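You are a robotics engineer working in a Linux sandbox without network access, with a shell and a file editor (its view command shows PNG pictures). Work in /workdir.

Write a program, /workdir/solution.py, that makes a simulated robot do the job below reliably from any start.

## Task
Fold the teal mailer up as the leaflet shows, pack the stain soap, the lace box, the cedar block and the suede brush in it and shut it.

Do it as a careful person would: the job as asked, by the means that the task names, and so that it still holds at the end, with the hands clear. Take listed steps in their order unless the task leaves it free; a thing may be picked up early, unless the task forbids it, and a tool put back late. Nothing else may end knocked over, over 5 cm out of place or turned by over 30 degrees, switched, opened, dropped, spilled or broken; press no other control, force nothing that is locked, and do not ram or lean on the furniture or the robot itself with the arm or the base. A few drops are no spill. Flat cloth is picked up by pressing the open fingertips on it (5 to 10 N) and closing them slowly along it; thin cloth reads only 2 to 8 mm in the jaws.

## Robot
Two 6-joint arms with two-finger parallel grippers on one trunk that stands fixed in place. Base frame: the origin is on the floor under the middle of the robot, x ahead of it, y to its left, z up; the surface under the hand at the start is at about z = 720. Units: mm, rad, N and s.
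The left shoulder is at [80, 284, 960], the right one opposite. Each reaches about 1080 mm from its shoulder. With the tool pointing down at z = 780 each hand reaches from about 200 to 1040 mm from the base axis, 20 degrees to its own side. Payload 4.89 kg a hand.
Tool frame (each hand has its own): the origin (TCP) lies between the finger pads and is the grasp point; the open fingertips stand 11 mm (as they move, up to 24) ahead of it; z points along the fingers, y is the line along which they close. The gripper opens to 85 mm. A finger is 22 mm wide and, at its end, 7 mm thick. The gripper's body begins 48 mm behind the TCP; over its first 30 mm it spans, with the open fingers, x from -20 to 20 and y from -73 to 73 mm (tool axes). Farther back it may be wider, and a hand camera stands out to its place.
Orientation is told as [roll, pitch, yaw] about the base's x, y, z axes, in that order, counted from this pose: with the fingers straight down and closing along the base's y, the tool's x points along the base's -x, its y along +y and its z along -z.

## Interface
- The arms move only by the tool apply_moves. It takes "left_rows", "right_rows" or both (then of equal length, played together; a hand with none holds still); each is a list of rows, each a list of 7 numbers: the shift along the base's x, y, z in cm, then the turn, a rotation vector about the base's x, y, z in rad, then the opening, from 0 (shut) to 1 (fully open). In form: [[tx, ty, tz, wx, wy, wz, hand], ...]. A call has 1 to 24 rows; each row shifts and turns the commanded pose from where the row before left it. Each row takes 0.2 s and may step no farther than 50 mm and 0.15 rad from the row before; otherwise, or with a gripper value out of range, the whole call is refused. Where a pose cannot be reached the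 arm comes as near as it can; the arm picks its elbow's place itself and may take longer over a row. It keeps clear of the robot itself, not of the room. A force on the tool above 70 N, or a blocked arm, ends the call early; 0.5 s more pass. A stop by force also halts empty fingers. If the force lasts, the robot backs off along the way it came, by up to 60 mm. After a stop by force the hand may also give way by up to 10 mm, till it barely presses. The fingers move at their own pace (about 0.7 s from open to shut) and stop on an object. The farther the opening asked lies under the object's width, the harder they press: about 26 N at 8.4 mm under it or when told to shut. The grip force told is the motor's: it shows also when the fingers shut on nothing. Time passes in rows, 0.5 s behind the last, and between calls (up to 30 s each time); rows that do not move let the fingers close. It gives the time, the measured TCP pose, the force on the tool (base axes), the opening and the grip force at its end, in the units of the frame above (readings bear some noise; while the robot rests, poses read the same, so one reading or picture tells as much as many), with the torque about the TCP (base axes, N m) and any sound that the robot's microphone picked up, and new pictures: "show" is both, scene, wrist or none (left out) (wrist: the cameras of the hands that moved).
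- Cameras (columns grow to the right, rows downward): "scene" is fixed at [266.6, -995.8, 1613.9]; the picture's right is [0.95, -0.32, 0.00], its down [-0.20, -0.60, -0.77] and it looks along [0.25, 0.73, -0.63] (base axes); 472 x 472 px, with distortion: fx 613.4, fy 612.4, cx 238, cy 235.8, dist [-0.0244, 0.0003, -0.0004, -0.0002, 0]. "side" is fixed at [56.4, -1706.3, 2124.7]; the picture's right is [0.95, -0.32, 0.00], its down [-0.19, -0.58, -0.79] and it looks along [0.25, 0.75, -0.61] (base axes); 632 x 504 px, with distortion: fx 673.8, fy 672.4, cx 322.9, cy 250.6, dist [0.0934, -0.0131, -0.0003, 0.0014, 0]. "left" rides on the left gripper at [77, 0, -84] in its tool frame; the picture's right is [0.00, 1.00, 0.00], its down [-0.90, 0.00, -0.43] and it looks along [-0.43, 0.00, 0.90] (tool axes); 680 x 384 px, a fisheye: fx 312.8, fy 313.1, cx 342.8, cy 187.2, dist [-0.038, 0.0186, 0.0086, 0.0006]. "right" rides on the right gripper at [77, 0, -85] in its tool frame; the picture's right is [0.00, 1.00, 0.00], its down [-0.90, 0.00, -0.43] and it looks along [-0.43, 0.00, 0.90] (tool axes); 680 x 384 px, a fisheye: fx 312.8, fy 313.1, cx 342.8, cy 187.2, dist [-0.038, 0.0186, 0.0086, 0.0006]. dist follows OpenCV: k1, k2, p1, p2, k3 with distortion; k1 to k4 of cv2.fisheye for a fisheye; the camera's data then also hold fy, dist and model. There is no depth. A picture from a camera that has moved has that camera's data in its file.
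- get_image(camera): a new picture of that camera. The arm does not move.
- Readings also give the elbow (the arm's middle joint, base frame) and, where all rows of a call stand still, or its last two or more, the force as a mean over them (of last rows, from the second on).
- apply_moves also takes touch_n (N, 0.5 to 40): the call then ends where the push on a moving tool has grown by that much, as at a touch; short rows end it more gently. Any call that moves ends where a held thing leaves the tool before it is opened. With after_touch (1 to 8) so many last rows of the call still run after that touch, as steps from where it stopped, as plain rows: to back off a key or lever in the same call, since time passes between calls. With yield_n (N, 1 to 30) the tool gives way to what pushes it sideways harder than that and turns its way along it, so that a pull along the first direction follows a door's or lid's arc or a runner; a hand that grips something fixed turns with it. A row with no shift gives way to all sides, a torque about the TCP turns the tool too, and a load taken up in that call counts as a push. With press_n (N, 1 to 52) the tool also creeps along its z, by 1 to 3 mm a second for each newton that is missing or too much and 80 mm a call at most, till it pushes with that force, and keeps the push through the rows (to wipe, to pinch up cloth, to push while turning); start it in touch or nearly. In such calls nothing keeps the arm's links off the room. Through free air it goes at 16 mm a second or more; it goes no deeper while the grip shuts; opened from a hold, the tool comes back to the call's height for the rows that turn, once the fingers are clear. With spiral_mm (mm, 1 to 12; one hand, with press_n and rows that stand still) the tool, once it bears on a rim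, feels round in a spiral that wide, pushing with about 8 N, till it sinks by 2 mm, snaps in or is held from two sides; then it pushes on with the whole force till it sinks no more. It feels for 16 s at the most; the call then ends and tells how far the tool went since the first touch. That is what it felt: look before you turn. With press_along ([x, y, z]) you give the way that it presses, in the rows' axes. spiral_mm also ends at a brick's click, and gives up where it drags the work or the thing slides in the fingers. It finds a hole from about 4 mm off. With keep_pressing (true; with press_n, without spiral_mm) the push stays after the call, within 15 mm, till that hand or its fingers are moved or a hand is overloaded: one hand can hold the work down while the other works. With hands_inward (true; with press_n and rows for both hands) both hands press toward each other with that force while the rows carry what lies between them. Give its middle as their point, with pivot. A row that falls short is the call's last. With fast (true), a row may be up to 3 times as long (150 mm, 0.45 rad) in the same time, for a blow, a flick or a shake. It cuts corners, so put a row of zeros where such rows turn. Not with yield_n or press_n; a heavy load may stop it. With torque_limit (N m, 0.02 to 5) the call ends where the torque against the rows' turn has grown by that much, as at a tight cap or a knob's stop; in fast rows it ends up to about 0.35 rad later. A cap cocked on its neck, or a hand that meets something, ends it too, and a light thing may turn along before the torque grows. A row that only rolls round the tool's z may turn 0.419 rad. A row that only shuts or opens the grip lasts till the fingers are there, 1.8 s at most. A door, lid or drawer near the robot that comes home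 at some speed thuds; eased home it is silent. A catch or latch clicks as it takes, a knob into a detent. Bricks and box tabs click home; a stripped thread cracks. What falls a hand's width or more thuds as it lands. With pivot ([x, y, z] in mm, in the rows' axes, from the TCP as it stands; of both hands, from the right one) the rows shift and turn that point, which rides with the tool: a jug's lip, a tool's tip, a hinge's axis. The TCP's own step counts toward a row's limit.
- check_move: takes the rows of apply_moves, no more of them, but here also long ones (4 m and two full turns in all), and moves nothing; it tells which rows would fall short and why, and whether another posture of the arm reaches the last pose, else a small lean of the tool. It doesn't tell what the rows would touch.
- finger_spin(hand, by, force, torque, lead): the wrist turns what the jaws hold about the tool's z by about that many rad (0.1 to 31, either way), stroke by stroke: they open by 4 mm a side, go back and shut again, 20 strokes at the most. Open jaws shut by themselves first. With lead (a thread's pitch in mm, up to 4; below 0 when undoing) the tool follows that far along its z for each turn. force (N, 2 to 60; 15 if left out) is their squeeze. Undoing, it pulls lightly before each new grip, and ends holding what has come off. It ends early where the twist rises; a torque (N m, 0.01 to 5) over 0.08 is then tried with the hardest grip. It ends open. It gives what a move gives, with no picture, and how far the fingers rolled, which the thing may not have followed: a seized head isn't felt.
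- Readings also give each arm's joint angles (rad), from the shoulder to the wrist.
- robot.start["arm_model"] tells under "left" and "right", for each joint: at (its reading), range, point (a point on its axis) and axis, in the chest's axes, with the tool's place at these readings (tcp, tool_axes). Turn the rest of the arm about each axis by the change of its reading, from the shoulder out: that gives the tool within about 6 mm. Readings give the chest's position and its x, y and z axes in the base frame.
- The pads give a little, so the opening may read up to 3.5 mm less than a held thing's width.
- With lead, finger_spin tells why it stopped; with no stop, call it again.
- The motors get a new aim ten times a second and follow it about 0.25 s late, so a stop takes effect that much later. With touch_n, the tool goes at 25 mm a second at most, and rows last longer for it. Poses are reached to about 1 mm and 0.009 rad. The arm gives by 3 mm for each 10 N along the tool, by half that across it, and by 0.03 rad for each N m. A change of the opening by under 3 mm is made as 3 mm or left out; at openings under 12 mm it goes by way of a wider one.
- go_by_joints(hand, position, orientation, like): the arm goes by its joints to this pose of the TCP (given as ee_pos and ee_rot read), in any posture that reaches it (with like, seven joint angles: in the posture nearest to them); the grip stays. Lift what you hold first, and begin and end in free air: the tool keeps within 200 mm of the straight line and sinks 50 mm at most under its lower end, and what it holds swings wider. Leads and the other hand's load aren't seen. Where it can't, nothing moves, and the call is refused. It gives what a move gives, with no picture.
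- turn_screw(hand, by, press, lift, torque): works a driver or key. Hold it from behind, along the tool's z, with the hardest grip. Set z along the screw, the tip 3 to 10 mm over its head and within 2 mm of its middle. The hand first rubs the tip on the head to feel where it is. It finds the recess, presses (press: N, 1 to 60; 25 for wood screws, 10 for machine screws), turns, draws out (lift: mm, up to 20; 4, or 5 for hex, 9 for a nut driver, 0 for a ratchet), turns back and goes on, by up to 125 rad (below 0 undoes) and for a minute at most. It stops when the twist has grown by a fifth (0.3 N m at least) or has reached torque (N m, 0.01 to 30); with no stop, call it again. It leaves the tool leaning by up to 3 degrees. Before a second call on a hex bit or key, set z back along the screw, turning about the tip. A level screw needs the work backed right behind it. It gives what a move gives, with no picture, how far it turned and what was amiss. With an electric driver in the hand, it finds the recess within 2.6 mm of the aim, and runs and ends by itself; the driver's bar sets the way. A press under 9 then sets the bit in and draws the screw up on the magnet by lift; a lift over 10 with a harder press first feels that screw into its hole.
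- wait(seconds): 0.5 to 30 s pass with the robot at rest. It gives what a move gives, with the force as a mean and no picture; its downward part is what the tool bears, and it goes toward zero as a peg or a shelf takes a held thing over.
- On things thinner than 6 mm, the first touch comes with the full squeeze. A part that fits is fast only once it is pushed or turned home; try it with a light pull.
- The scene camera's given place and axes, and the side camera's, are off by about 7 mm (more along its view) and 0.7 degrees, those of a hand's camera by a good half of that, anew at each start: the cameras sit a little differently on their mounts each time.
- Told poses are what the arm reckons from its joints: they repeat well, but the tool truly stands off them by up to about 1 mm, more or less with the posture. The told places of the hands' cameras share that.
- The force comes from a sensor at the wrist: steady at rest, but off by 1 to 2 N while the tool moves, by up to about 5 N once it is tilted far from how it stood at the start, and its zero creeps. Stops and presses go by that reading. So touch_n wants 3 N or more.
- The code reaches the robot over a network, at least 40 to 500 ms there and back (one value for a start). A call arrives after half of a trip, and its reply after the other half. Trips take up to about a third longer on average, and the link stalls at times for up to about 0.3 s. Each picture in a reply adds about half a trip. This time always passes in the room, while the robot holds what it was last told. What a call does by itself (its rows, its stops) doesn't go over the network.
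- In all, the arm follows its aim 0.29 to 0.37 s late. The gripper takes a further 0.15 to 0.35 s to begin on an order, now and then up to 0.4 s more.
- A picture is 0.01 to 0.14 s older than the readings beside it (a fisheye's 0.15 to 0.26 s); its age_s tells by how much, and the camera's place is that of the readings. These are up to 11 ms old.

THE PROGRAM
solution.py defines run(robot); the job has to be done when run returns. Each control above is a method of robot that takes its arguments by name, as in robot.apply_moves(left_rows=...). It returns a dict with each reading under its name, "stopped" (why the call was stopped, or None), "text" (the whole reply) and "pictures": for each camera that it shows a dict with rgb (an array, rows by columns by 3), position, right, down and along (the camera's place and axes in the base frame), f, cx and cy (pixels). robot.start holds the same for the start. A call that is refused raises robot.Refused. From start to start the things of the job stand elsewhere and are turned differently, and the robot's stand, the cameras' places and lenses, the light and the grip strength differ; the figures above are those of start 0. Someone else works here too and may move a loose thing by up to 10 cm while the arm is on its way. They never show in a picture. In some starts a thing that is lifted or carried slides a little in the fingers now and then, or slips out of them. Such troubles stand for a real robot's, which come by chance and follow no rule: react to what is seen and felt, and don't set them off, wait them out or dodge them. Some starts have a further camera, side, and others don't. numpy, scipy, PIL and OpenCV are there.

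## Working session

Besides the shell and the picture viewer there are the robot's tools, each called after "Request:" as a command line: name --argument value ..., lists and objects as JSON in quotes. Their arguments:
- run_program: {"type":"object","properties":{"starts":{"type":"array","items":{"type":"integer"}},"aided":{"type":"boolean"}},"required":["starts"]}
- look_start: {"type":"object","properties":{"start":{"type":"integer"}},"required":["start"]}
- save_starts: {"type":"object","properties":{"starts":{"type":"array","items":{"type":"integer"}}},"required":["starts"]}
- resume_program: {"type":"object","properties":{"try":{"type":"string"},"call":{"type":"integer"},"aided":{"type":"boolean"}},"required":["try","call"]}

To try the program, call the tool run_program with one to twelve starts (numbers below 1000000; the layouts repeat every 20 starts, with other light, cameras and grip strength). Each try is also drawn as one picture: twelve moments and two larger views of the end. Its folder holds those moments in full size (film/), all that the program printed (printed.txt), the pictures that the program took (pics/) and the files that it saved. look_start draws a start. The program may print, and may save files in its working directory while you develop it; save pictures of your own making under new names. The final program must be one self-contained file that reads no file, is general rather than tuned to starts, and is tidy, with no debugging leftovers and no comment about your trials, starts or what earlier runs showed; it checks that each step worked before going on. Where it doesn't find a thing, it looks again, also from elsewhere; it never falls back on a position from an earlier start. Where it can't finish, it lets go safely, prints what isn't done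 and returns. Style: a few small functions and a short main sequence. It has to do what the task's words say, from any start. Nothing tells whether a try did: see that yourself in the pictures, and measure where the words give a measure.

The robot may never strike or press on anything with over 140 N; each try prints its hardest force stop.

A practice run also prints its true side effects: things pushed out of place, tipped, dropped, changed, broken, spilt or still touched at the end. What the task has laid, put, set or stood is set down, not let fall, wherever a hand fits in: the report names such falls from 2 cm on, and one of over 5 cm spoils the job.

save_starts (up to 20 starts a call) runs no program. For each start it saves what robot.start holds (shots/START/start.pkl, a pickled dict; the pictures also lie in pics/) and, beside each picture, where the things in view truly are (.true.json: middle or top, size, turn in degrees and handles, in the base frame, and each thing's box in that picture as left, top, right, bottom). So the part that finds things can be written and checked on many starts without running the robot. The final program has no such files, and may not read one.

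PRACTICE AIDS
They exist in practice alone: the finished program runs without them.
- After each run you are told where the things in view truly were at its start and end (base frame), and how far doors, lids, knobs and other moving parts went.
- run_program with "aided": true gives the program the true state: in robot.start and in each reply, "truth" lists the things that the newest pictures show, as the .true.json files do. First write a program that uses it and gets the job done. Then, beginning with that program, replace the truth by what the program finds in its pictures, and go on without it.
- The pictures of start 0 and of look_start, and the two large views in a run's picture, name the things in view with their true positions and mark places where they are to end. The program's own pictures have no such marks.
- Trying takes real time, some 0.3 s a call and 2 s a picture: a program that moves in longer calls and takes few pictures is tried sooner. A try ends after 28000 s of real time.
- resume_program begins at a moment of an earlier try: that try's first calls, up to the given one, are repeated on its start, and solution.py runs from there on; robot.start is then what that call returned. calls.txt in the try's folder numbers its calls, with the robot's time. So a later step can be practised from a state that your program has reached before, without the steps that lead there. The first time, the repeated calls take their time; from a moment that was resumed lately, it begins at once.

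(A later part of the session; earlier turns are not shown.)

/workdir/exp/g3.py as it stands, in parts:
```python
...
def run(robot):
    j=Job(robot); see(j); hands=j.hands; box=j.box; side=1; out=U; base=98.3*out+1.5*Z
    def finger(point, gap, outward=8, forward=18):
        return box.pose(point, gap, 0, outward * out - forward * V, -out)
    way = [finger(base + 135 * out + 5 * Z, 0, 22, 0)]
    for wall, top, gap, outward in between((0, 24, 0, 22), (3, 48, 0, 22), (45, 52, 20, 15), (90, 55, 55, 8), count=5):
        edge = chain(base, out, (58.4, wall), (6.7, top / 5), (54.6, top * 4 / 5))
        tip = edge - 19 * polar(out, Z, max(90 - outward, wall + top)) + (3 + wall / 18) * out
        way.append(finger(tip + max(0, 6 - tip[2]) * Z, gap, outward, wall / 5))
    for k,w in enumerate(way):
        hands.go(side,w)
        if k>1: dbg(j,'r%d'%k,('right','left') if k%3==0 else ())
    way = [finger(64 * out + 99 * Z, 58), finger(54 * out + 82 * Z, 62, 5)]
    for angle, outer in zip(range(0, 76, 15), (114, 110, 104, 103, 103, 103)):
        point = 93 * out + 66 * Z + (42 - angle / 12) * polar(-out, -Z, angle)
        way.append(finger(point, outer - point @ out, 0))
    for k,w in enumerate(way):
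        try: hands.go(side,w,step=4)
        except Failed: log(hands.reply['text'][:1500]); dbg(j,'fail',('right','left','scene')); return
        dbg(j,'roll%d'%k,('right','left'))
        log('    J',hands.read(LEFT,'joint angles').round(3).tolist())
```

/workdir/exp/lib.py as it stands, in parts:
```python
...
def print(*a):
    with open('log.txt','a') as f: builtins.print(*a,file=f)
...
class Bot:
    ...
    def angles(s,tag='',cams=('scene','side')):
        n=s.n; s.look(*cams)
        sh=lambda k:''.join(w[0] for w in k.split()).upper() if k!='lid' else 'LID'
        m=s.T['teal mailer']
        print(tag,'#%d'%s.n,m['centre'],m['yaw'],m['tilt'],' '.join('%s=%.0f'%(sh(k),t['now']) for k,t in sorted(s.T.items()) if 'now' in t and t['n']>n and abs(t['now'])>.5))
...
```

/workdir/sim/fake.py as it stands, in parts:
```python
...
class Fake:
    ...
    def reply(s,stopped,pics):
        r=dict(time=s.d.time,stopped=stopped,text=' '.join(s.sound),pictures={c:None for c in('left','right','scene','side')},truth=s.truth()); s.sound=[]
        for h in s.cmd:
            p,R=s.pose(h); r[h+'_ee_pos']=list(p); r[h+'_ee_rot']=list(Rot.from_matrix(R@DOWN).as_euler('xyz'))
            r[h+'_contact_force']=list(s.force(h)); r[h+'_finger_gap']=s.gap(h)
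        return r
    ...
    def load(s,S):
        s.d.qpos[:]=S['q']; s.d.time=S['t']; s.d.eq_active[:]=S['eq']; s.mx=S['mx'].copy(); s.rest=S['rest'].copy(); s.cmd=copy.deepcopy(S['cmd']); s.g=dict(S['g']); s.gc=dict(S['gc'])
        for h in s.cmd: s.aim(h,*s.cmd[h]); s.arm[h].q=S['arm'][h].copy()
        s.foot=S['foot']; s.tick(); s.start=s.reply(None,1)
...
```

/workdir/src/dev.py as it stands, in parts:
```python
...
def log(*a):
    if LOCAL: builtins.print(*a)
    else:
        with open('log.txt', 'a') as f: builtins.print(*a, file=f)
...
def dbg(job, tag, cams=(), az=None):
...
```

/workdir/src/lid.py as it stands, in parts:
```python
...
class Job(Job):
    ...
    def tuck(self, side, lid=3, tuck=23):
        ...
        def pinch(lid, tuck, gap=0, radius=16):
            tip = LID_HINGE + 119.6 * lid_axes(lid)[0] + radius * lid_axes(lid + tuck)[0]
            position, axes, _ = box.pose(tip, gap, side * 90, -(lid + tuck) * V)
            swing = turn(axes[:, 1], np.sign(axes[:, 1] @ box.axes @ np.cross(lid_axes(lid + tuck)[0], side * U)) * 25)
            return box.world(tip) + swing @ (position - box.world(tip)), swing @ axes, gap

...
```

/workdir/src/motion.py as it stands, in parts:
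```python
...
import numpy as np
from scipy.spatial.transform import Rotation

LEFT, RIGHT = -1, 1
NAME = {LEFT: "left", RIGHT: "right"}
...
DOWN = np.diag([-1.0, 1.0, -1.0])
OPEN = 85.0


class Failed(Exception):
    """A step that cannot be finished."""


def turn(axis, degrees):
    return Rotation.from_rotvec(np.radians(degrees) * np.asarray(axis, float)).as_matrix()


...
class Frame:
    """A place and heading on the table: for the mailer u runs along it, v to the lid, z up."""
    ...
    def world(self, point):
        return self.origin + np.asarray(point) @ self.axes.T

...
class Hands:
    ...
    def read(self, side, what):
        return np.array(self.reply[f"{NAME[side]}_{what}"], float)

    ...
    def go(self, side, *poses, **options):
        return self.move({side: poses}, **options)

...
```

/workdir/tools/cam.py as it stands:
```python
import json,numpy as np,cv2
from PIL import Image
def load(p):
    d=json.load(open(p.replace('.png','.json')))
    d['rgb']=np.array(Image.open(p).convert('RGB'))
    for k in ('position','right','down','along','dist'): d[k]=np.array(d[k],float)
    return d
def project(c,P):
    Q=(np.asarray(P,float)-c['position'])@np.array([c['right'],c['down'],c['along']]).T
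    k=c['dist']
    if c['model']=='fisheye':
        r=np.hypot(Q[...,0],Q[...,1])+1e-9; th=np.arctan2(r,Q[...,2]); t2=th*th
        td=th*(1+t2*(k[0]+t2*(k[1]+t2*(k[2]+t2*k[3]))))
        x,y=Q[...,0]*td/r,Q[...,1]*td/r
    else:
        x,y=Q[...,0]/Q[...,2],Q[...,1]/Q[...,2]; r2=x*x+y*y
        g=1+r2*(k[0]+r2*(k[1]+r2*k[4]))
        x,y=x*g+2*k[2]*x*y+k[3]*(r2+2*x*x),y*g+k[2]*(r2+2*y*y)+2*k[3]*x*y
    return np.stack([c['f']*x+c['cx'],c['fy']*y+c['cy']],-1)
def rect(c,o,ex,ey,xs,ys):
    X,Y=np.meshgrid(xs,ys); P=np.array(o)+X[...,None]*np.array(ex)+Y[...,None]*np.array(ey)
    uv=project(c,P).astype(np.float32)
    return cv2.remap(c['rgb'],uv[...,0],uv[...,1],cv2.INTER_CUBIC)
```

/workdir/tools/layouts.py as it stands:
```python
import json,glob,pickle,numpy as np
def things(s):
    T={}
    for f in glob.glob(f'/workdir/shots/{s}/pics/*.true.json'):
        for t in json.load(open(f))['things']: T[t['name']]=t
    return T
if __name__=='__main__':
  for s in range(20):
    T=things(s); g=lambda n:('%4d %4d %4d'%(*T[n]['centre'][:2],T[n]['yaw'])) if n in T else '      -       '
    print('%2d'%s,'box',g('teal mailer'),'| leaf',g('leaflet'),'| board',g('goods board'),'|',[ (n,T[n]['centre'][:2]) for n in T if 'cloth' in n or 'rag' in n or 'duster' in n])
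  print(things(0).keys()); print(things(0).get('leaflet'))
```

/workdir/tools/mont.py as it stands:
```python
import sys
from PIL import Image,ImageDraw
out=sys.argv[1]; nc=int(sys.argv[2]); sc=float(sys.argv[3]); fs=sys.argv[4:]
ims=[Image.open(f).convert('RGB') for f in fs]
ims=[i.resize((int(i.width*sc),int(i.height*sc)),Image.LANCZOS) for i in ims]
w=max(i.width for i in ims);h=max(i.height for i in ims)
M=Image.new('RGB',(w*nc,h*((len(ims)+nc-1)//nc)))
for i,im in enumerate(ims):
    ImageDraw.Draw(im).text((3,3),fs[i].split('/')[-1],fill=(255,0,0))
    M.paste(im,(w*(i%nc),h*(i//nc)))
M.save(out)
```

Request:
resume_program --try "030_start0" --call 185 --aided true

```text
start 0: the program ran to its end; ended at 371 s after 51 calls; force stops 0; side effects: parcel is still touched; parcel right inner is still touched; picture: runs/033_start0/film.png
truly, at the start (base frame, mm): teal mailer middle [518.0, -115.0, 721.0], turned -133.0 degrees; stain soap middle [448.0, 165.0, 738.0], turned -85.0 degrees; teal mailer inside top [521.0, -118.0, 723.0], turned -133.0 degrees; lace box middle [522.0, 176.0, 737.0], turned -91.0 degrees; cedar block middle [596.0, 170.0, 737.0], turned -85.0 degrees; suede brush middle [670.0, 180.0, 737.0], turned -91.0 degrees; goods board middle [559.0, 173.0, 724.0], turned -88.0 degrees; teal mailer back wall middle [585.0, -176.0, 721.0], turned to -0.0 degrees (shut 90.0, open 0.0); teal mailer lid middle [650.0, -236.0, 721.0], turned to 0.0 degrees (shut 90.0, open 0.0); teal mailer left lid wing middle [725.0, -157.0, 721.0], turned to 0.0 degrees (shut 90.0, open 0.0); teal mailer left back ear middle [667.0, -85.0, 721.0], turned to 0.0 degrees (shut 90.0, open 0.0); teal mailer tuck flap middle [713.0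, -294.0, 721.0], turned to -0.0 degrees (shut 90.0, open 0.0); teal mailer right lid wing middle [578.0, -317.0, 721.0], turned to 0.0 degrees (shut 90.0, open 0.0); teal mailer left outer wall middle [605.0, -21.0, 721.0], turned to 0.0 degrees (shut 90.0, open 0.0); teal mailer right back ear middle [501.0, -265.0, 721.0], turned to 0.0 degrees (shut 90.0, open 0.0); leaflet middle [917.0, -106.0, 853.0], turned -78.0 degrees
truly, at the end (base frame, mm): teal mailer middle [563.0, -192.0, 721.0], turned -97.0 degrees; stain soap middle [448.0, 165.0, 738.0], turned -85.0 degrees; teal mailer inside top [567.0, -192.0, 723.0], turned -97.0 degrees; lace box middle [522.0, 176.0, 737.0], turned -91.0 degrees; cedar block middle [596.0, 170.0, 737.0], turned -85.0 degrees; suede brush middle [670.0, 180.0, 737.0], turned -91.0 degrees; teal mailer right wall top middle [552.0, -287.0, 783.0], turned to 22.2 degrees (shut 90.0, open 0.0); teal mailer right inner wall middle [553.0, -276.0, 759.0], turned to 136.4 degrees (shut 90.0, open 0.0); teal mailer right outer wall middle [552.0, -289.0, 751.0], turned to 90.6 degrees (shut 90.0, open 0.0); teal mailer right front ear middle [517.0, -282.0, 750.0], turned to 90.2 degrees (shut 90.0, open 0.0); teal mailer right back ear middle [587.0, -290.0, 750.0], turned to 90.2 degrees (shut 90.0, open 0.0); teal mailer left inner wall middle [574.0, -101.0, 752.0], turned to 94.0 degrees (shut 90.0, open 0.0); teal mailer left outer wall middle [575.0, -94.0, 751.0], turned to 89.5 degrees (shut 90.0, open 0.0); teal mailer left front ear middle [539.0, -93.0, 750.0], turned to 89.5 degrees (shut 90.0, open 0.0); teal mailer left wall top middle [574.0, -97.0, 780.0], turned to 85.2 degrees (shut 90.0, open 0.0); teal mailer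 front wall middle [501.0, -184.0, 750.0], turned to 87.9 degrees (shut 90.0, open 0.0)
truly, parts that move: teal mailer back wall turns from 90 (shut) to 0 (open) degrees: -0 at the start, -0 to 136.9 on the way, 87.9 at the end; teal mailer lid turns from 90 (shut) to 0 (open) degrees: 0 at the start, 0 to 20.2 on the way, 5.8 at the end; teal mailer left lid wing turns from 90 (shut) to 0 (open) degrees: 0 at the start, 0 to 1 on the way, 1 at the end; teal mailer left back ear turns from 90 (shut) to 0 (open) degrees: 0 at the start, -3.6 to 156 on the way, 89.5 at the end; teal mailer tuck flap turns from 90 (shut) to 0 (open) degrees: -0 at the start, -0 to 51.2 on the way, 22.9 at the end; teal mailer right lid wing turns from 90 (shut) to 0 (open) degrees: 0 at the start, 0 to 1 on the way, 0.9 at the end; teal mailer left outer wall turns from 90 (shut) to 0 (open) degrees: 0 at the start, -0.3 to 90.9 on the way, 89.5 at the end; teal mailer right back ear turns from 90 (shut) to 0 (open) degrees: 0 at the start, -3.6 to 158 on the way, 90.2 at the end
```

```bash
cd /workdir && cat runs/033_start0/log.txt | grep -v '^    J' | sed 's/ tilt 0//; s/\[ */[/g; s/  */ /g' | cut -c1-200
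```

```text
r2 t=333 |l [-30 -5 7] F[-9.6 -3.9 40.6] g22 |r [216 1 19] F[26.4 -2.9 13. ] g0 
r3 t=334 |l [-30 -5 7] F[-9.2 -4.6 41.5] g22 |r [204 0 17] F[2.6 -0.5 -1.1] g0 |box [-2.1 0.7] 0.0 BW=88 FW=88 RIW=31 ROW=6 RWT=7
r4 t=335 |l [-30 -5 7] F[-8.8 -4.3 41. ] g22 |r [201 0 22] F[2.2 -0.7 -0.7] g0 
r5 t=336 |l [-30 -5 7] F[-9.1 -4.2 40.9] g22 |r [198 1 27] F[2.4 -0.7 -0.4] g0 
r6 t=337 |l [-30 -5 7] F[-8.8 -4.1 41.1] g22 |r [194 1 31] F[1.9 -0.2 -0.9] g0 |box [-2.1 0.7] 0.0 BW=88 FW=88 RIW=36 ROW=10 RWT=9
r7 t=339 |l [-30 -5 7] F[-8.9 -4.4 41.1] g22 |r [188 0 44] F[1.5 -0.1 -1.4] g3 
r8 t=341 |l [-30 -5 7] F[-8.8 -4.4 41.3] g22 |r [181 0 56] F[2.8 -0.7 -1. ] g7 
r9 t=342 |l [-30 -5 7] F[-8.9 -4.2 41.1] g22 |r [173 0 67] F[1.7 0. 0. ] g12 |box [-2.1 0.7] 0.0 BW=88 FW=88 RIW=36 ROW=35 RWT=10
r10 t=344 |l [-30 -5 7] F[-8.9 -4. 41.2] g22 |r [164 0 75] F[0.9 -0.3 -0.4] g16 
r11 t=346 |l [-30 -5 7] F[-8.4 -4.3 41.1] g22 |r [155 1 81] F[2.1 -0. 0.1] g20 
r12 t=348 |l [-30 -5 7] F[-8.6 -4.2 41.2] g22 |r [145 0 87] F[2.1 0.6 -0.2] g27 |box [-2.1 0.7] 0.0 BW=88 FW=88 RIW=33 RWT=8
r13 t=349 |l [-30 -5 7] F[-8.6 -4.3 41.2] g22 |r [135 0 89] F[0.9 -0.3 0.9] g34 
r14 t=351 |l [-30 -5 7] F[-8.6 -4.1 40.9] g22 |r [124 1 89] F[1.3 -0.2 1. ] g41 
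r15 t=353 |l [-30 -5 7] F[-8.5 -4.1 41.1] g22 |r [114 1 87] F[1.6 0.1 1.6] g48 |box [-1.1 0.9] 0.0 FW=88 RIW=29 ROW=88 RWT=6
r16 t=355 |l [-30 -5 7] F[-8.4 -4.1 41.1] g22 |r [104 1 83] F[2.2 -0.7 2.1] g55 
roll0 t=357 |l [-30 -5 7] F[-8.3 -3.8 40.8] g22 |r [93 1 95] F[1.8 -0.5 0.9] g58 |box [-1.1 0.9] 0.0 BW=88 FW=88 RIW=37 RWT=11
roll1 t=359 |l [-30 -5 7] F[-7.8 -3.8 40.6] g22 |r [85 0 80] F[1.8 -2.1 3.1] g62 |box [-1.1 0.9] 0.0 FW=88 RFE=90 RIW=56 ROW=90 RWT=18
roll2 t=361 |l [-30 -5 7] F[-7.4 -3.6 40.8] g22 |r [83 0 66] F[0.9 -0.8 2.7] g62 |box [-1.1 0.9] 0.0 FW=88 RBE=90 RFE=90 RIW=78 ROW=90 RWT=18
roll3 t=363 |l [-30 -5 7] F[-7.5 -3.9 40.7] g22 |r [82 0 56] F[-0.4 -1.4 2.8] g56 |box [-1.1 0.9] 0.0 FW=88 RBE=90 RFE=90 RIW=92 ROW=89 RWT=18
roll4 t=365 |l [-30 -5 7] F[-7.3 -3.8 40.9] g22 |r [81 1 47] F[-0.4 -1.2 3.5] g45 |box [-1.1 0.9] 0.0 FW=88 RBE=89 RFE=89 RIW=106 ROW=88 RWT=17
roll5 t=367 |l [-30 -5 7] F[-7.2 -4. 41. ] g22 |r [85 0 40] F[-1.3 -0.1 2.6] g38 |box [-1.1 0.9] 0.0 FW=88 RBE=89 RFE=89 RIW=120 ROW=86 RWT=16
roll6 t=369 |l [-30 -5 7] F[-6.2 -4.4 40.9] g22 |r [88 0 34] F[-3.2 -0.3 1.4] g29 |box [-1.1 0.9] 0.0 FW=88 RBE=90 RFE=90 RIW=136 ROW=90 RWT=13
roll7 t=371 |l [-29 -4 7] F[-4.9 -3.6 40.2] g22 |r [90 0 32] F[-12.4 -0.5 0.7] g21 |box [-0.1 1. ] 0.0 FW=88 RBE=90 RFE=90 RIW=137 ROW=91 RWT=22
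```

```bash
cd /workdir && python3 - <<'E'
s=open('exp/g3.py').read()
s=s.replace("box=j.box; side=1","j.box=box=Frame(j.box.world([1,-3,0]),j.box.yaw); side=1")
s=s.replace("""    for k,w in enumerate(way):
        hands.go(side,w)
        if k>1: dbg(j,'r%d'%k,('right','left') if k%3==0 else ())
""","    hands.go(side,*way); dbg(j,'raised',('scene',))\n")
a=s.index("    for k,w in enumerate(way):")
s=s[:a]+"""    try: hands.go(side,*way,step=4)
    except Failed: log(hands.reply['text'][:1500])
    dbg(j,'after',('right','left','scene'))
"""
open('exp/g4.py','w').write(s)
E
./mk g4
```

```text
(no output)
```

Request:
resume_program --try "030_start0" --call 185 --aided true

```text
start 0: the program ran to its end; ended at 340 s after 6 calls; force stops 0; side effects: parcel is still touched; parcel right inner is still touched; picture: runs/034_start0/film.png
truly, at the start (base frame, mm): teal mailer middle [518.0, -115.0, 721.0], turned -133.0 degrees; stain soap middle [448.0, 165.0, 738.0], turned -85.0 degrees; teal mailer inside top [521.0, -118.0, 723.0], turned -133.0 degrees; lace box middle [522.0, 176.0, 737.0], turned -91.0 degrees; cedar block middle [596.0, 170.0, 737.0], turned -85.0 degrees; suede brush middle [670.0, 180.0, 737.0], turned -91.0 degrees; goods board middle [559.0, 173.0, 724.0], turned -88.0 degrees; teal mailer back wall middle [585.0, -176.0, 721.0], turned to -0.0 degrees (shut 90.0, open 0.0); teal mailer lid middle [650.0, -236.0, 721.0], turned to 0.0 degrees (shut 90.0, open 0.0); teal mailer left lid wing middle [725.0, -157.0, 721.0], turned to 0.0 degrees (shut 90.0, open 0.0); teal mailer left back ear middle [667.0, -85.0, 721.0], turned to 0.0 degrees (shut 90.0, open 0.0); teal mailer tuck flap middle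 [713.0, -294.0, 721.0], turned to -0.0 degrees (shut 90.0, open 0.0); teal mailer right lid wing middle [578.0, -317.0, 721.0], turned to 0.0 degrees (shut 90.0, open 0.0); teal mailer left outer wall middle [605.0, -21.0, 721.0], turned to 0.0 degrees (shut 90.0, open 0.0); teal mailer right back ear middle [501.0, -265.0, 721.0], turned to 0.0 degrees (shut 90.0, open 0.0); leaflet middle [917.0, -106.0, 853.0], turned -78.0 degrees
truly, at the end (base frame, mm): teal mailer middle [563.0, -192.0, 721.0], turned -97.0 degrees; stain soap middle [448.0, 165.0, 738.0], turned -85.0 degrees; teal mailer inside top [567.0, -193.0, 723.0], turned -97.0 degrees; lace box middle [522.0, 176.0, 737.0], turned -91.0 degrees; cedar block middle [596.0, 170.0, 737.0], turned -85.0 degrees; suede brush middle [670.0, 180.0, 737.0], turned -91.0 degrees; teal mailer right wall top middle [552.0, -288.0, 783.0], turned to 24.5 degrees (shut 90.0, open 0.0); teal mailer right inner wall middle [553.0, -277.0, 759.0], turned to 135.4 degrees (shut 90.0, open 0.0); teal mailer right outer wall middle [552.0, -290.0, 751.0], turned to 90.6 degrees (shut 90.0, open 0.0); teal mailer right front ear middle [517.0, -282.0, 750.0], turned to 90.2 degrees (shut 90.0, open 0.0); teal mailer left inner wall middle [574.0, -101.0, 752.0], turned to 94.0 degrees (shut 90.0, open 0.0); teal mailer right back ear middle [587.0, -291.0, 750.0], turned to 90.2 degrees (shut 90.0, open 0.0); teal mailer left outer wall middle [575.0, -94.0, 751.0], turned to 89.5 degrees (shut 90.0, open 0.0); teal mailer left wall top middle [574.0, -98.0, 780.0], turned to 85.3 degrees (shut 90.0, open 0.0); teal mailer left back ear middle [609.0, -102.0, 750.0], turned to 89.5 degrees (shut 90.0, open 0.0);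 teal mailer front wall middle [501.0, -185.0, 750.0], turned to 87.9 degrees (shut 90.0, open 0.0)
truly, parts that move: teal mailer back wall turns from 90 (shut) to 0 (open) degrees: -0 at the start, -0 to 88 on the way, 88 at the end; teal mailer lid turns from 90 (shut) to 0 (open) degrees: 0 at the start, 0 to 5.8 on the way, 5.8 at the end; teal mailer left lid wing turns from 90 (shut) to 0 (open) degrees: 0 at the start, 0 to 0 on the way, 0 at the end; teal mailer left back ear turns from 90 (shut) to 0 (open) degrees: 0 at the start, 0 to 89.5 on the way, 89.5 at the end; teal mailer tuck flap turns from 90 (shut) to 0 (open) degrees: -0 at the start, -0 to -0 on the way, -0 at the end; teal mailer right lid wing turns from 90 (shut) to 0 (open) degrees: 0 at the start, 0 to 0.9 on the way, 0.9 at the end; teal mailer left outer wall turns from 90 (shut) to 0 (open) degrees: 0 at the start, 0 to 89.5 on the way, 89.5 at the end; teal mailer right back ear turns from 90 (shut) to 0 (open) degrees: 0 at the start, 0 to 90.2 on the way, 90.2 at the end
```

```bash
cd /workdir && cat runs/034_start0/log.txt | sed 's/ tilt 0//; s/\[ */[/g; s/  */ /g' | cut -c1-260
```

```text
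raised t=334 |l [-31 -2 7] F[-7.5 -4.9 41.8] g22 |r [104 1 84] F[2.7 -0.5 2.2] g55 |box [-3.1 3.7] 0.0 FW=88 RFE=90 RIW=38 ROW=90 RWT=12
after t=340 |l [-30 -1 7] F[-5. -3.4 40.4] g22 |r [90 0 32] F[-12.6 1. 1. ] g21 |box [-1.1 4. ] 0.0 BW=88 FW=88 RBE=90 RFE=90 RIW=136 ROW=91 RWT=24
```

```bash
cd /workdir && tail -n 12 runs/030_start8/log.txt | sed 's/ tilt 0//; s/\[ */[/g; s/  */ /g' | cut -c1-330; python3 - <<'E'
import pickle,numpy as np
np.set_printoptions(precision=2,suppress=True,linewidth=200)
for s in (7,8):
  M=pickle.load(open(f'/workdir/shots/{s}/start.pkl','rb'))['arm_model']
  for h in ('right',):
    m=M[h]; print(np.degrees(m['range']).round().tolist()); print(np.array(m['point']).round().tolist())
E
python3 tools/mont.py out/m.png 2 1 runs/030_start8/film/11_*.png
```

```text
 NOTE t=305 heard: click, click
seat t=305 |l [-94 35 17] F[-6.9 -1.9 43.9] g11 |r [30 2 8] F[1.9 1.7 3.9] g20 CLICK
side done t=311 |l [-94 -39 121] F[1.2 0.7 -1.6] g26 |r [31 2 8] F[2.2 1.7 6.1] g20 |box [0. 18.] -4.0 BW=88 FW=87 LFE=90 LIW=94 LWT=85 LID=2 RBE=90 RFE=89
pushed low -0.8 t=334 |l [-30 -1 6] F[-1.5 -6.4 43. ] g22 |r [224 -1 0] F[11.1 -0.5 2. ] g0 
peeled t=349 |l [-30 -1 6] F[-1.4 -6. 43.2] g22 |r [230 -1 36] F[0.2 0.9 0.5] g0 2:12 6:12 12:13 20:12 30:13 42:14 54:13
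raised t=354 |l [-33 0 5] F[-8.7 -6. 43. ] g24 |r [103 0 84] F[3. 0.2 2.3] g56 |box [-4.1 0.7] 0.0 FW=88 LBE=90 LFE=90 LIW=95 LOW=90 LWT=85 RIW=37 ROW=90 RWT=12
roll t=360 |l [-31 0 6] F[-4. -3.5 40.9] g24 |r [90 -1 32] F[-8.1 2.5 2.1] g21 
 STOP stopped in row 8 (right hand): the held thing left the tool; the commanded pose is now the measured one
palm t=371 |l [-30 3 7] F[-0.4 -0.1 5.7] g20 |r [94 32 18] F[5.7 -6.1 27.6] g15 
 NOTE t=373 heard: click, click
seat t=373 |l [-30 3 7] F[-1.4 0.3 6.9] g20 |r [95 34 16] F[7.1 0.5 14.2] g10 CLICK
 NOTE t=378 right hand out of reach, approached as far as the arm can: row 1 (row 1: the arm can't take that pose from this posture; short by 0.0 mm and 0.052 rad)
[[-170.0, 170.0], [-95.0, 112.0], [0.0, 0.0], [2.0, 164.0], [-66.0, 273.0], [-170.0, 170.0], [-175.0, 175.0]]
[[60.0, -420.0, 0.0], [-5.0, -298.0, 0.0], [-5.0, -298.0, 0.0], [197.0, -339.0, 394.0], [532.0, -160.0, 300.0], [472.0, -48.0, 300.0], [561.0, -0.0, 200.0]]
[[-170.0, 170.0], [-95.0, 112.0], [0.0, 0.0], [2.0, 164.0], [-66.0, 273.0], [-170.0, 170.0], [-175.0, 175.0]]
[[60.0, -420.0, 0.0], [20.0, -288.0, 0.0], [20.0, -288.0, 0.0], [189.0, -373.0, 402.0], [543.0, -264.0, 274.0], [506.0, -143.0, 274.0], [602.0, -113.0, 174.0]]
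```

View /workdir/out/m.png

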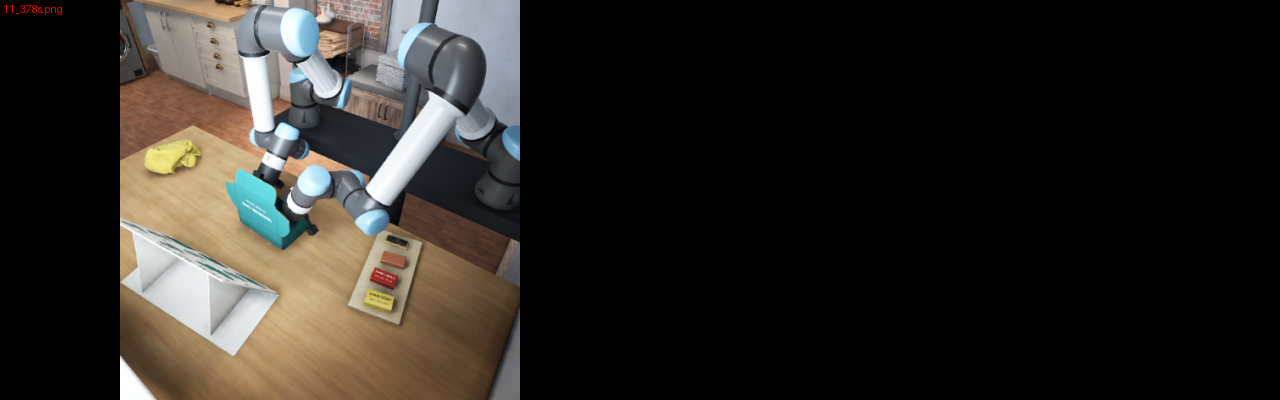

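```bash
cd /workdir && cat > tools/stats.py <<'E'
import sys,os; sys.path.insert(0,'tools')
from cam import *
from layouts import things
np.set_printoptions(precision=2,suppress=True,linewidth=200)
rows={}
for s in range(20):
    T=things(s)
    for cam in('left','right','scene'):
        c=load(f'shots/{s}/pics/000_{cam}.png'); vis={t['name'] for t in json.load(open(f'shots/{s}/pics/000_{cam}.true.json'))['things']}
        for n,z in(('teal mailer',723),('stain soap',747),('lace box',746),('cedar block',746),('suede brush',746),('goods board',729),('table',720)):
            t=T.get(n if n!='table' else 'goods board')
            if t is None or (n if n!='table' else 'goods board') not in vis: continue
            y=np.radians(t['yaw']); ex=np.array([np.cos(y),np.sin(y),0]); ey=np.array([-np.sin(y),np.cos(y),0])
            xs=np.linspace(-.3,.3,9)*t['size'][0]; ys=np.linspace(-.25,.25,7)*t['size'][1]
            if n=='goods board': xs=np.array([-60,-55,55,60.])
            if n=='table': xs=np.array([-100,-90,90,100.])
            p=rect(c,[*t['centre'][:2],z],ex,ey,xs,ys).reshape(-1,3).astype(float)
            m=np.median(p,0)
            if m.sum()<25: continue
            rows.setdefault((n,cam=='scene'),[]).append(m)
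for k,v in sorted(rows.items()):
    v=np.array(v); hsv=cv2.cvtColor((v[None]/255).astype(np.float32),cv2.COLOR_RGB2HSV)[0]; hsv[:,0]=(hsv[:,0]+60)%360-60
    print(k,len(v)); 
    for i,n in enumerate('HSV'): print('   ',n,np.percentile(hsv[:,i],[0,10,50,90,100]),end='')
    print()
E
python3 tools/stats.py; python3 tools/mont.py out/m.png 5 0.47 shots/{0,1,2,3,4,5,6,7,8,9,10,11,12,13,14,15,16,17,18,19}/pics/000_left.png
```

```text
('cedar block', False) 36
    H [12.19 16.17 18.44 20.74 23.48]    S [0.29 0.41 0.48 0.55 0.58]    V [0.58 0.62 0.69 0.8  0.85]
('cedar block', True) 20
    H [15.74 16.93 18.64 36.82 90.  ]    S [0.02 0.27 0.47 0.56 0.57]    V [0.31 0.48 0.69 0.76 0.88]
('goods board', False) 33
    H [30.   32.38 40.33 53.34 86.84]    S [0.07 0.09 0.16 0.26 0.29]    V [0.36 0.69 0.78 0.91 0.95]
('goods board', True) 17
    H [30.35 31.74 37.6  46.55 75.  ]    S [0.06 0.11 0.2  0.43 0.48]    V [0.55 0.6  0.75 0.85 0.93]
('lace box', False) 35
    H [-30.     0.24   2.7    4.36   5.87]    S [0.06 0.44 0.59 0.66 0.73]    V [0.57 0.59 0.68 0.84 0.89]
('lace box', True) 20
    H [-6.32 -1.16  3.5  26.5  42.61]    S [0.24 0.35 0.51 0.69 0.77]    V [0.35 0.55 0.68 0.8  0.82]
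('stain soap', False) 32
    H [46.15 49.15 53.67 58.14 64.17]    S [0.33 0.46 0.56 0.61 0.66]    V [0.59 0.69 0.82 0.97 1.  ]
('stain soap', True) 20
    H [ 0.   45.41 52.53 55.85 56.84]    S [0.01 0.37 0.52 0.59 0.68]    V [0.35 0.63 0.76 0.91 0.94]
('suede brush', False) 34
    H [-30.    16.5   28.    44.02 180.  ]    S [0.04 0.06 0.22 0.35 0.48]    V [0.09 0.12 0.16 0.28 0.67]
('suede brush', True) 20
    H [22.5  28.45 34.12 47.3  50.77]    S [0.06 0.16 0.27 0.46 0.52]    V [0.1  0.12 0.28 0.65 0.82]
('table', False) 33
    H [27.53 30.73 32.88 39.59 45.52]    S [0.29 0.32 0.41 0.45 0.5 ]    V [0.26 0.38 0.64 0.77 0.81]
('table', True) 17
    H [19.81 31.56 33.2  35.76 40.22]    S [0.25 0.3  0.36 0.44 0.46]    V [0.53 0.55 0.63 0.76 0.79]
('teal mailer', False) 24
    H [182.89 184.49 186.79 189.77 190.23]    S [0.5  0.52 0.55 0.61 0.61]    V [0.64 0.65 0.77 0.85 0.9 ]
('teal mailer', True) 20
    H [182.78 183.87 185.8  189.39 190.56]    S [0.51 0.52 0.55 0.59 0.62]    V [0.65 0.7  0.79 0.83 0.9 ]
```

View /workdir/out/m.png

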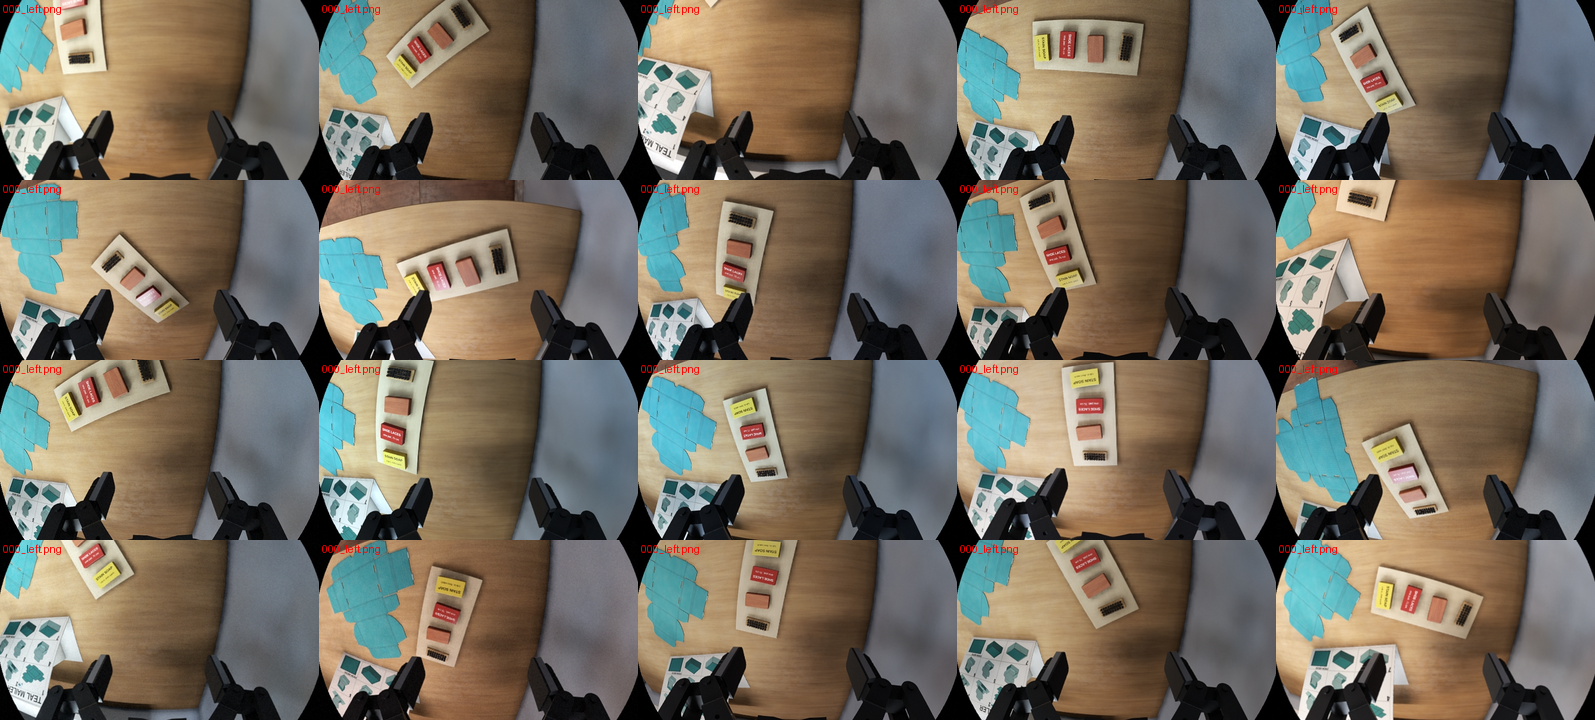

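```bash
cd /workdir && cp src/job.py src/job_v1.py && cp src/lid.py src/lid_v1.py && cp src/motion.py src/motion_v1.py && cat > src/vision.py <<'E'


def blank():
    """The flat mailer's panels: name -> (parent, point on its crease, way out from the crease, outline)."""
    def strip(u0, u1, v0, v1):
        return [(u0, v0), (u1, v0), (u1, v1), (u0, v1)]

    panels = {"floor": (None, 0 * U, V, strip(-98.2, 98.2, -61.5, 61.5)),
              "front": ("floor", -61.5 * V, -V, strip(-95, 95, -119, -61.5)),
              "back": ("floor", 61.5 * V, V, strip(-95, 95, 61.5, 119.7)),
              "lid": ("back", 119.7 * V, V, strip(-87, 87, 119.7, 239.3)),
              "tuck": ("lid", 239.3 * V, V, [(-82, 239.3), (82, 239.3), (82, 272), (77, 284), (65, 290),
                                             (-65, 290), (-77, 284), (-82, 272)])}
    ear = np.array([(95, 65.1), (148, 65.1), (151, 67), (151, 102), (127, 115), (95, 118)])
    wing = [(87, 122), (97, 125), (107, 132), (116, 142), (124, 153), (130, 164), (134, 172), (134, 214), (87, 231)]
    for side in NAME:
        for name, parent, outline in (
                ("front ear", "front", ear * [1, -1]), ("back ear", "back", ear), ("wing", "lid", wing),
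                ("outer", "floor", strip(98.3, 156.7, -61.5, 61.5)), ("top", (side, "outer"), strip(156.7, 163.4, -58, 58)),
                ("inner", (side, "top"), [(163.4, -58), (218, -55), (218, 55), (163.4, 58)])):
            panels[side, name] = parent, side * outline[0][0] * U, side * U, np.multiply(outline, [side, 1])
    for name, (*crease, corners) in panels.items():
        corners = np.c_[corners, np.zeros(len(corners))]
        panels[name] = *crease, np.vstack([np.linspace(a, b, 1 + int(np.linalg.norm(b - a) / 6), endpoint=False)
                                           for a, b in zip(corners, np.roll(corners, -1, 0))])
    return panels


PANELS = blank()


def outlines(box, folds):
    """Each panel's outline and normal in the room, with the creases folded by these angles."""
    places = {None: (box.axes, box.world(1.5 * Z))}
    for name, (parent, point, out, outline) in PANELS.items():
        axes, origin = places[parent]
        folded = axes @ turn(np.cross(out, Z), folds.get(name, 0))
        places[name] = folded, origin + (axes - folded) @ point
    return [(places[name][1] + panel[3] @ places[name][0].T, places[name][0][:, 2]) for name, panel in PANELS.items()]


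def sample(image, pixels):
    flat = pixels.reshape(-1, pixels.shape[-2], 2).astype(np.float32)
    return cv2.remap(image, flat, None, cv2.INTER_LINEAR).reshape(pixels.shape[:-1])


class View:
    """A picture from a hand's camera, whose mounting `error` is a shift (mm) and a turn (degrees)."""

    def __init__(self, picture, error):
        self.camera, self.error = picture, error
        rgb = cv2.GaussianBlur(picture["rgb"].astype(np.float32) / 255, (0, 0), 0.7)
        hue, saturation, value = cv2.split(cv2.cvtColor(rgb, cv2.COLOR_RGB2HSV))
        wood = (hue > 20) & (hue < 50) & (saturation > 0.2) & (value > 0.2)
        if wood.mean() > 0.05:
            rgb *= WOOD / np.median(rgb[wood], axis=0)
        self.hue, self.saturation, self.value = cv2.split(cv2.cvtColor(rgb, cv2.COLOR_RGB2HSV))
        self.tint = rgb @ np.float32([-1, 0.5, 0.5])
        self.teal = (self.hue > 160) & (self.hue < 198) & (self.saturation > 0.25) & (self.tint > 0.04)
        self.warm = (self.hue < 70) & (self.saturation > 0.12) & (self.value > 0.2)
        self.evidence = self.teal.astype(np.float32) - self.warm

    def project(self, points):
        camera = self.camera
        axes = np.array([camera["right"], camera["down"], camera["along"]])
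        seen = ((points - camera["position"]) @ axes.T - self.error[:3]) @ turn(self.error[3:], 1)
        radius = np.hypot(seen[..., 0], seen[..., 1]) + 1e-9
        angle = np.minimum(np.arctan2(radius, seen[..., 2]), 1.5)
        bent = angle * np.polyval([*camera["dist"][::-1], 1], angle ** 2)
        return seen[..., :2] * (bent / radius)[..., None] * [camera["f"], camera["fy"]] + [camera["cx"], camera["cy"]]

    def faces(self, panels):
        """Where the outlines of the panels' nearer faces lie in the picture."""
        return [self.project(outline + 1.5 * normal * np.sign((self.camera["position"] - outline[0]) @ normal))
                for outline, normal in panels]

    def silhouette(self, faces):
        mask = np.zeros(self.teal.shape, np.uint8)
        for face in faces:
            cv2.fillPoly(mask, [np.round(8 * face).astype(np.int32)], 1, shift=3)
        return mask

    def edges(self, panels, reach):
        """The silhouette's points that have a step from card to table within reach: indices, steps, normals."""
        faces = self.faces(panels)
        points, mask = np.vstack(faces), self.silhouette(faces)
        normals = np.vstack([np.roll(face, 1, 0) - np.roll(face, -1, 0) for face in faces])[:, ::-1] * [1, -1]
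        normals /= np.linalg.norm(normals, axis=1, keepdims=True) + 1e-9
        normals *= sample(mask, points - 2 * normals)[:, None] - 1.0 * sample(mask, points + 2 * normals)[:, None]
        steps = np.arange(-reach - 3, reach + 3.1, 0.5)
        lines = points[:, None] + steps[:, None] * normals[:, None]
        tint, evidence = sample(self.tint, lines), sample(self.evidence, lines)
        fall = np.maximum(tint[:, 5:-7] - tint[:, 7:-5], 0) * (evidence[:, :-12] > 0.5) * (evidence[:, 12:] < -0.5)
        nearest = steps[6:-6][np.argmax(fall / (1 + (steps[6:-6] / reach) ** 2), axis=1)]
        fall *= abs(steps[6:-6] - nearest[:, None]) <= 2
        found = np.flatnonzero(fall.sum(1) > 0.05)
        offsets = fall[found] @ steps[6:-6] / fall[found].sum(1)
        return found, points[found] + offsets[:, None] * normals[found], normals[found]

    def plan(self, mask, centre, half, pitch):
        """The mask as seen from above on the level of `centre`, and the place of its first cell."""
        span = np.arange(-half, half, pitch)
        points = centre + span[None, :, None] * U + span[:, None, None] * V
        return (sample(np.float32(mask), self.project(points)) > 0.5).astype(np.uint8), points[0, 0]


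def search(views, box, folds, reach, swing):
    """The place, within reach (mm) and swing (degrees) of the given one, that covers the most card."""
    panels = outlines(Frame(0 * U, 0), folds)
    points = np.vstack([0.85 * outline + 0.15 * outline.mean(0) for outline, _ in panels])[::6]
    while reach > 5:
        span, best = np.linspace(-reach, reach, 19), []
        origins = box.origin + (span[:, None, None] * U + span[:, None] * V).reshape(-1, 1, 3)
        for yaw in box.yaw + np.linspace(-swing, swing, 11 + 2 * int(swing / 12)):
            spots = origins + points @ turn(Z, yaw).T
            scores = sum(sample(view.evidence, view.project(spots)).sum(1) for view in views)
            best.append((scores.max(), yaw, *origins[scores.argmax(), 0]))
        _, yaw, *origin = max(best)
        box, reach, swing = Frame(origin, yaw), reach / 4, min(swing / 3, 15)
    return box


def agreement(views, box, folds):
    """How well the folded model covers the card, and only the card, in the pictures."""
    panels = outlines(box, folds)
    return sum((view.evidence * view.silhouette(view.faces(panels))).sum() for view in views)


def refine(views, box, folds, free, errors=()):
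    """Fits the place, the free creases and any cameras' errors to the card's edges. Also counts those that fit."""
    def model(x):
        for error, values in zip(errors, x[3 + len(free):].reshape(-1, 6)):
            error[:] = values
        return Frame(box.origin + [*x[:2], 0], box.yaw + x[2]), {**folds, **{k: folds[k] + a for k, a in zip(free, x[3:])}}

    def misfit(x):
        panels = outlines(*model(x))
        return np.concatenate([((np.vstack(view.faces(panels))[found] - steps) * normals).sum(1)
                               for view, (found, steps, normals) in zip(views, matches)] + [x / spread])

    spread = np.array([30, 30, 10] + [8] * len(free) + [3, 3, 3, 0.3, 0.3, 0.3] * len(errors))
    x = np.zeros(len(spread))
    for reach in (14, 7, 3):
        matches = [view.edges(outlines(*model(x)), reach) for view in views]
        x = least_squares(misfit, x, loss="cauchy", f_scale=reach / 5, x_scale=spread, max_nfev=8).x
    return *model(x), (abs(misfit(x)[:-len(x)]) < 1.2).sum()


def colour_of(view, good):
    hue, saturation = (view.hue + 60) % 360 - 60, view.saturation
    return {"stain soap": (hue > 44) & (hue < 70) & (saturation > 0.3),
            "lace box": (hue < 10) & (saturation > 0.1) & (view.value > 0.2),
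            "cedar block": (hue > 9) & (hue < 25) & (saturation > 0.25),
            "suede brush": view.value < 0.3}[good]


def find_good(views, good, centre, half):
    """The frame of the patch with the good's colour that is nearest to its size, or None."""
    size, pitch, found = GOODS[good][0], 1 + half // 250, []
    for view in views:
        mask, corner = view.plan(colour_of(view, good), centre, half, pitch)
        kernel = np.ones((1 + 2 * (2 // pitch),) * 2)
        mask = cv2.morphologyEx(cv2.morphologyEx(mask, cv2.MORPH_CLOSE, kernel), cv2.MORPH_OPEN, kernel)
        for patch in cv2.findContours(mask, cv2.RETR_LIST, cv2.CHAIN_APPROX_SIMPLE)[0]:
            middle, sides, yaw = cv2.minAreaRect(patch)
            misfit = abs(pitch * np.sort(sides)[::-1] - size).sum() + 30 * (1 - cv2.contourArea(patch) / (1 + np.prod(sides)))
            found.append((misfit, *(corner[:2] + pitch * np.array(middle)), (yaw + 90 * (sides[1] > sides[0])) % 180 - 180))
    if found and min(found)[0] < 30:
        _, x, y, yaw = min(found)
        SEEN[good] = min(found)[0]
        return Frame([x, y, centre[2]], yaw)
    return None


def leaflet_foot(views, box):
    """How far ahead the leaflet begins, judged by its teal drawings."""
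    foot = np.inf
    for view in views:
        card = cv2.dilate(view.silhouette(view.faces(outlines(box, {}))), np.ones((15, 15)))
        mask, corner = view.plan(view.teal & (card == 0), box.origin + 450 * U, 330, 4)
        columns = np.flatnonzero(cv2.erode(mask, np.ones((3, 3))).any(0))
        foot = min([foot, *(corner[0] + 4 * columns[:1] - 25)])
    return foot
E
python3 - <<'E'
s=open('/workdir/src/motion.py').read()
s=s.replace("from scipy.spatial.transform import Rotation\n","from scipy.optimize import least_squares\nfrom scipy.spatial.transform import Rotation\n")
s=s.replace("OPEN = 85.0\n",'''OPEN = 85.0
TABLE, BOARD = 720.0, 729.0
WOOD = np.float32([0.68, 0.55, 0.40])
# name: size of its coloured patch, width, height of the fingertips over its base, place in the mailer
GOODS = {"stain soap": ((75, 44), 42, 7, (40, 31)), "cedar block": ((72, 42), 40, 7, (-40, 32)),
         "suede brush": ((64, 25), 30, 2.5, (40, -23)), "lace box": ((73, 42), 40, 7, (-40, -26))}
SEEN = {}
''')
open('/workdir/src/motion.py','w').write(s)
E
cat > tools/v1.py <<'E'
import sys,pickle,time; sys.path.insert(0,'/workdir/tools')
from layouts import things
exec(open('/workdir/src/motion.py').read()+open('/workdir/src/vision.py').read())
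np.set_printoptions(precision=1,suppress=True,linewidth=200)
for s in range(20):
    st=pickle.load(open(f'/workdir/shots/{s}/start.pkl','rb')); T=things(s)
    views=[View(st['pictures'][c],np.zeros(6)) for c in('left','right')]
    t=time.time(); b=search(views,Frame([500,-70,720],-90),{},280,180); t1=time.time()
    b2,_,n=refine(views,b,{},[]); t2=time.time(); m=T['teal mailer']
    e=lambda b:np.r_[b.origin[:2]-m['centre'][:2],(b.yaw-m['yaw']+180)%360-180]
    L=T['leaflet']; o=''
    for g in GOODS:
        f=find_good(views,g,np.array([600,300,738.]),400)
        o+=' %s%s'%(g[:2],None if f is None else '%s%.0f'%(np.r_[f.origin[:2]-T[g]['centre'][:2],(f.yaw-T[g]['yaw']+90)%180-90].round().astype(int),SEEN[g]))
    print(s,e(b),e(b2),n,'%.1f %.1f'%(t1-t,t2-t1),'foot %.0f (%d)'%(leaflet_foot(views,b2)-(L['centre'][0]-96),L['yaw']),o)
E
python3 tools/v1.py
```

```text
0 [-0.5  4.2  0.5] [-0.5  3.9  0.2] 170 0.5 0.2 foot -1 (-78)  stNone ce[ 1  1 -1]9 su[-6 12  1]11 la[-8  8  1]11
1 [  45.2   74.4 -118. ] [  56.    83.6 -118.5] 31 0.5 0.2 foot -169 (-92)  st[-1 -2  1]8 ce[-2  1  1]4 su[-4  4 -3]11 la[-2  0  2]7
2 [458.6   6.3 -18.5] [459.6   5.  -20.8] 2 0.5 0.2 foot 272 (-103)  stNone ceNone suNone laNone
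3 [4.5 1.9 0. ] [ 5.9  1.3 -0.1] 284 0.4 0.2 foot -4 (-91)  st[ 5 -2  2]5 ce[4 2 2]4 su[ 3  4 -1]9 la[4 1 0]6Traceback (most recent call last):
  File "/workdir/tools/v1.py", line 11, in <module>
    L=T['leaflet']; o=''
      ~^^^^^^^^^^^
KeyError: 'leaflet'
```

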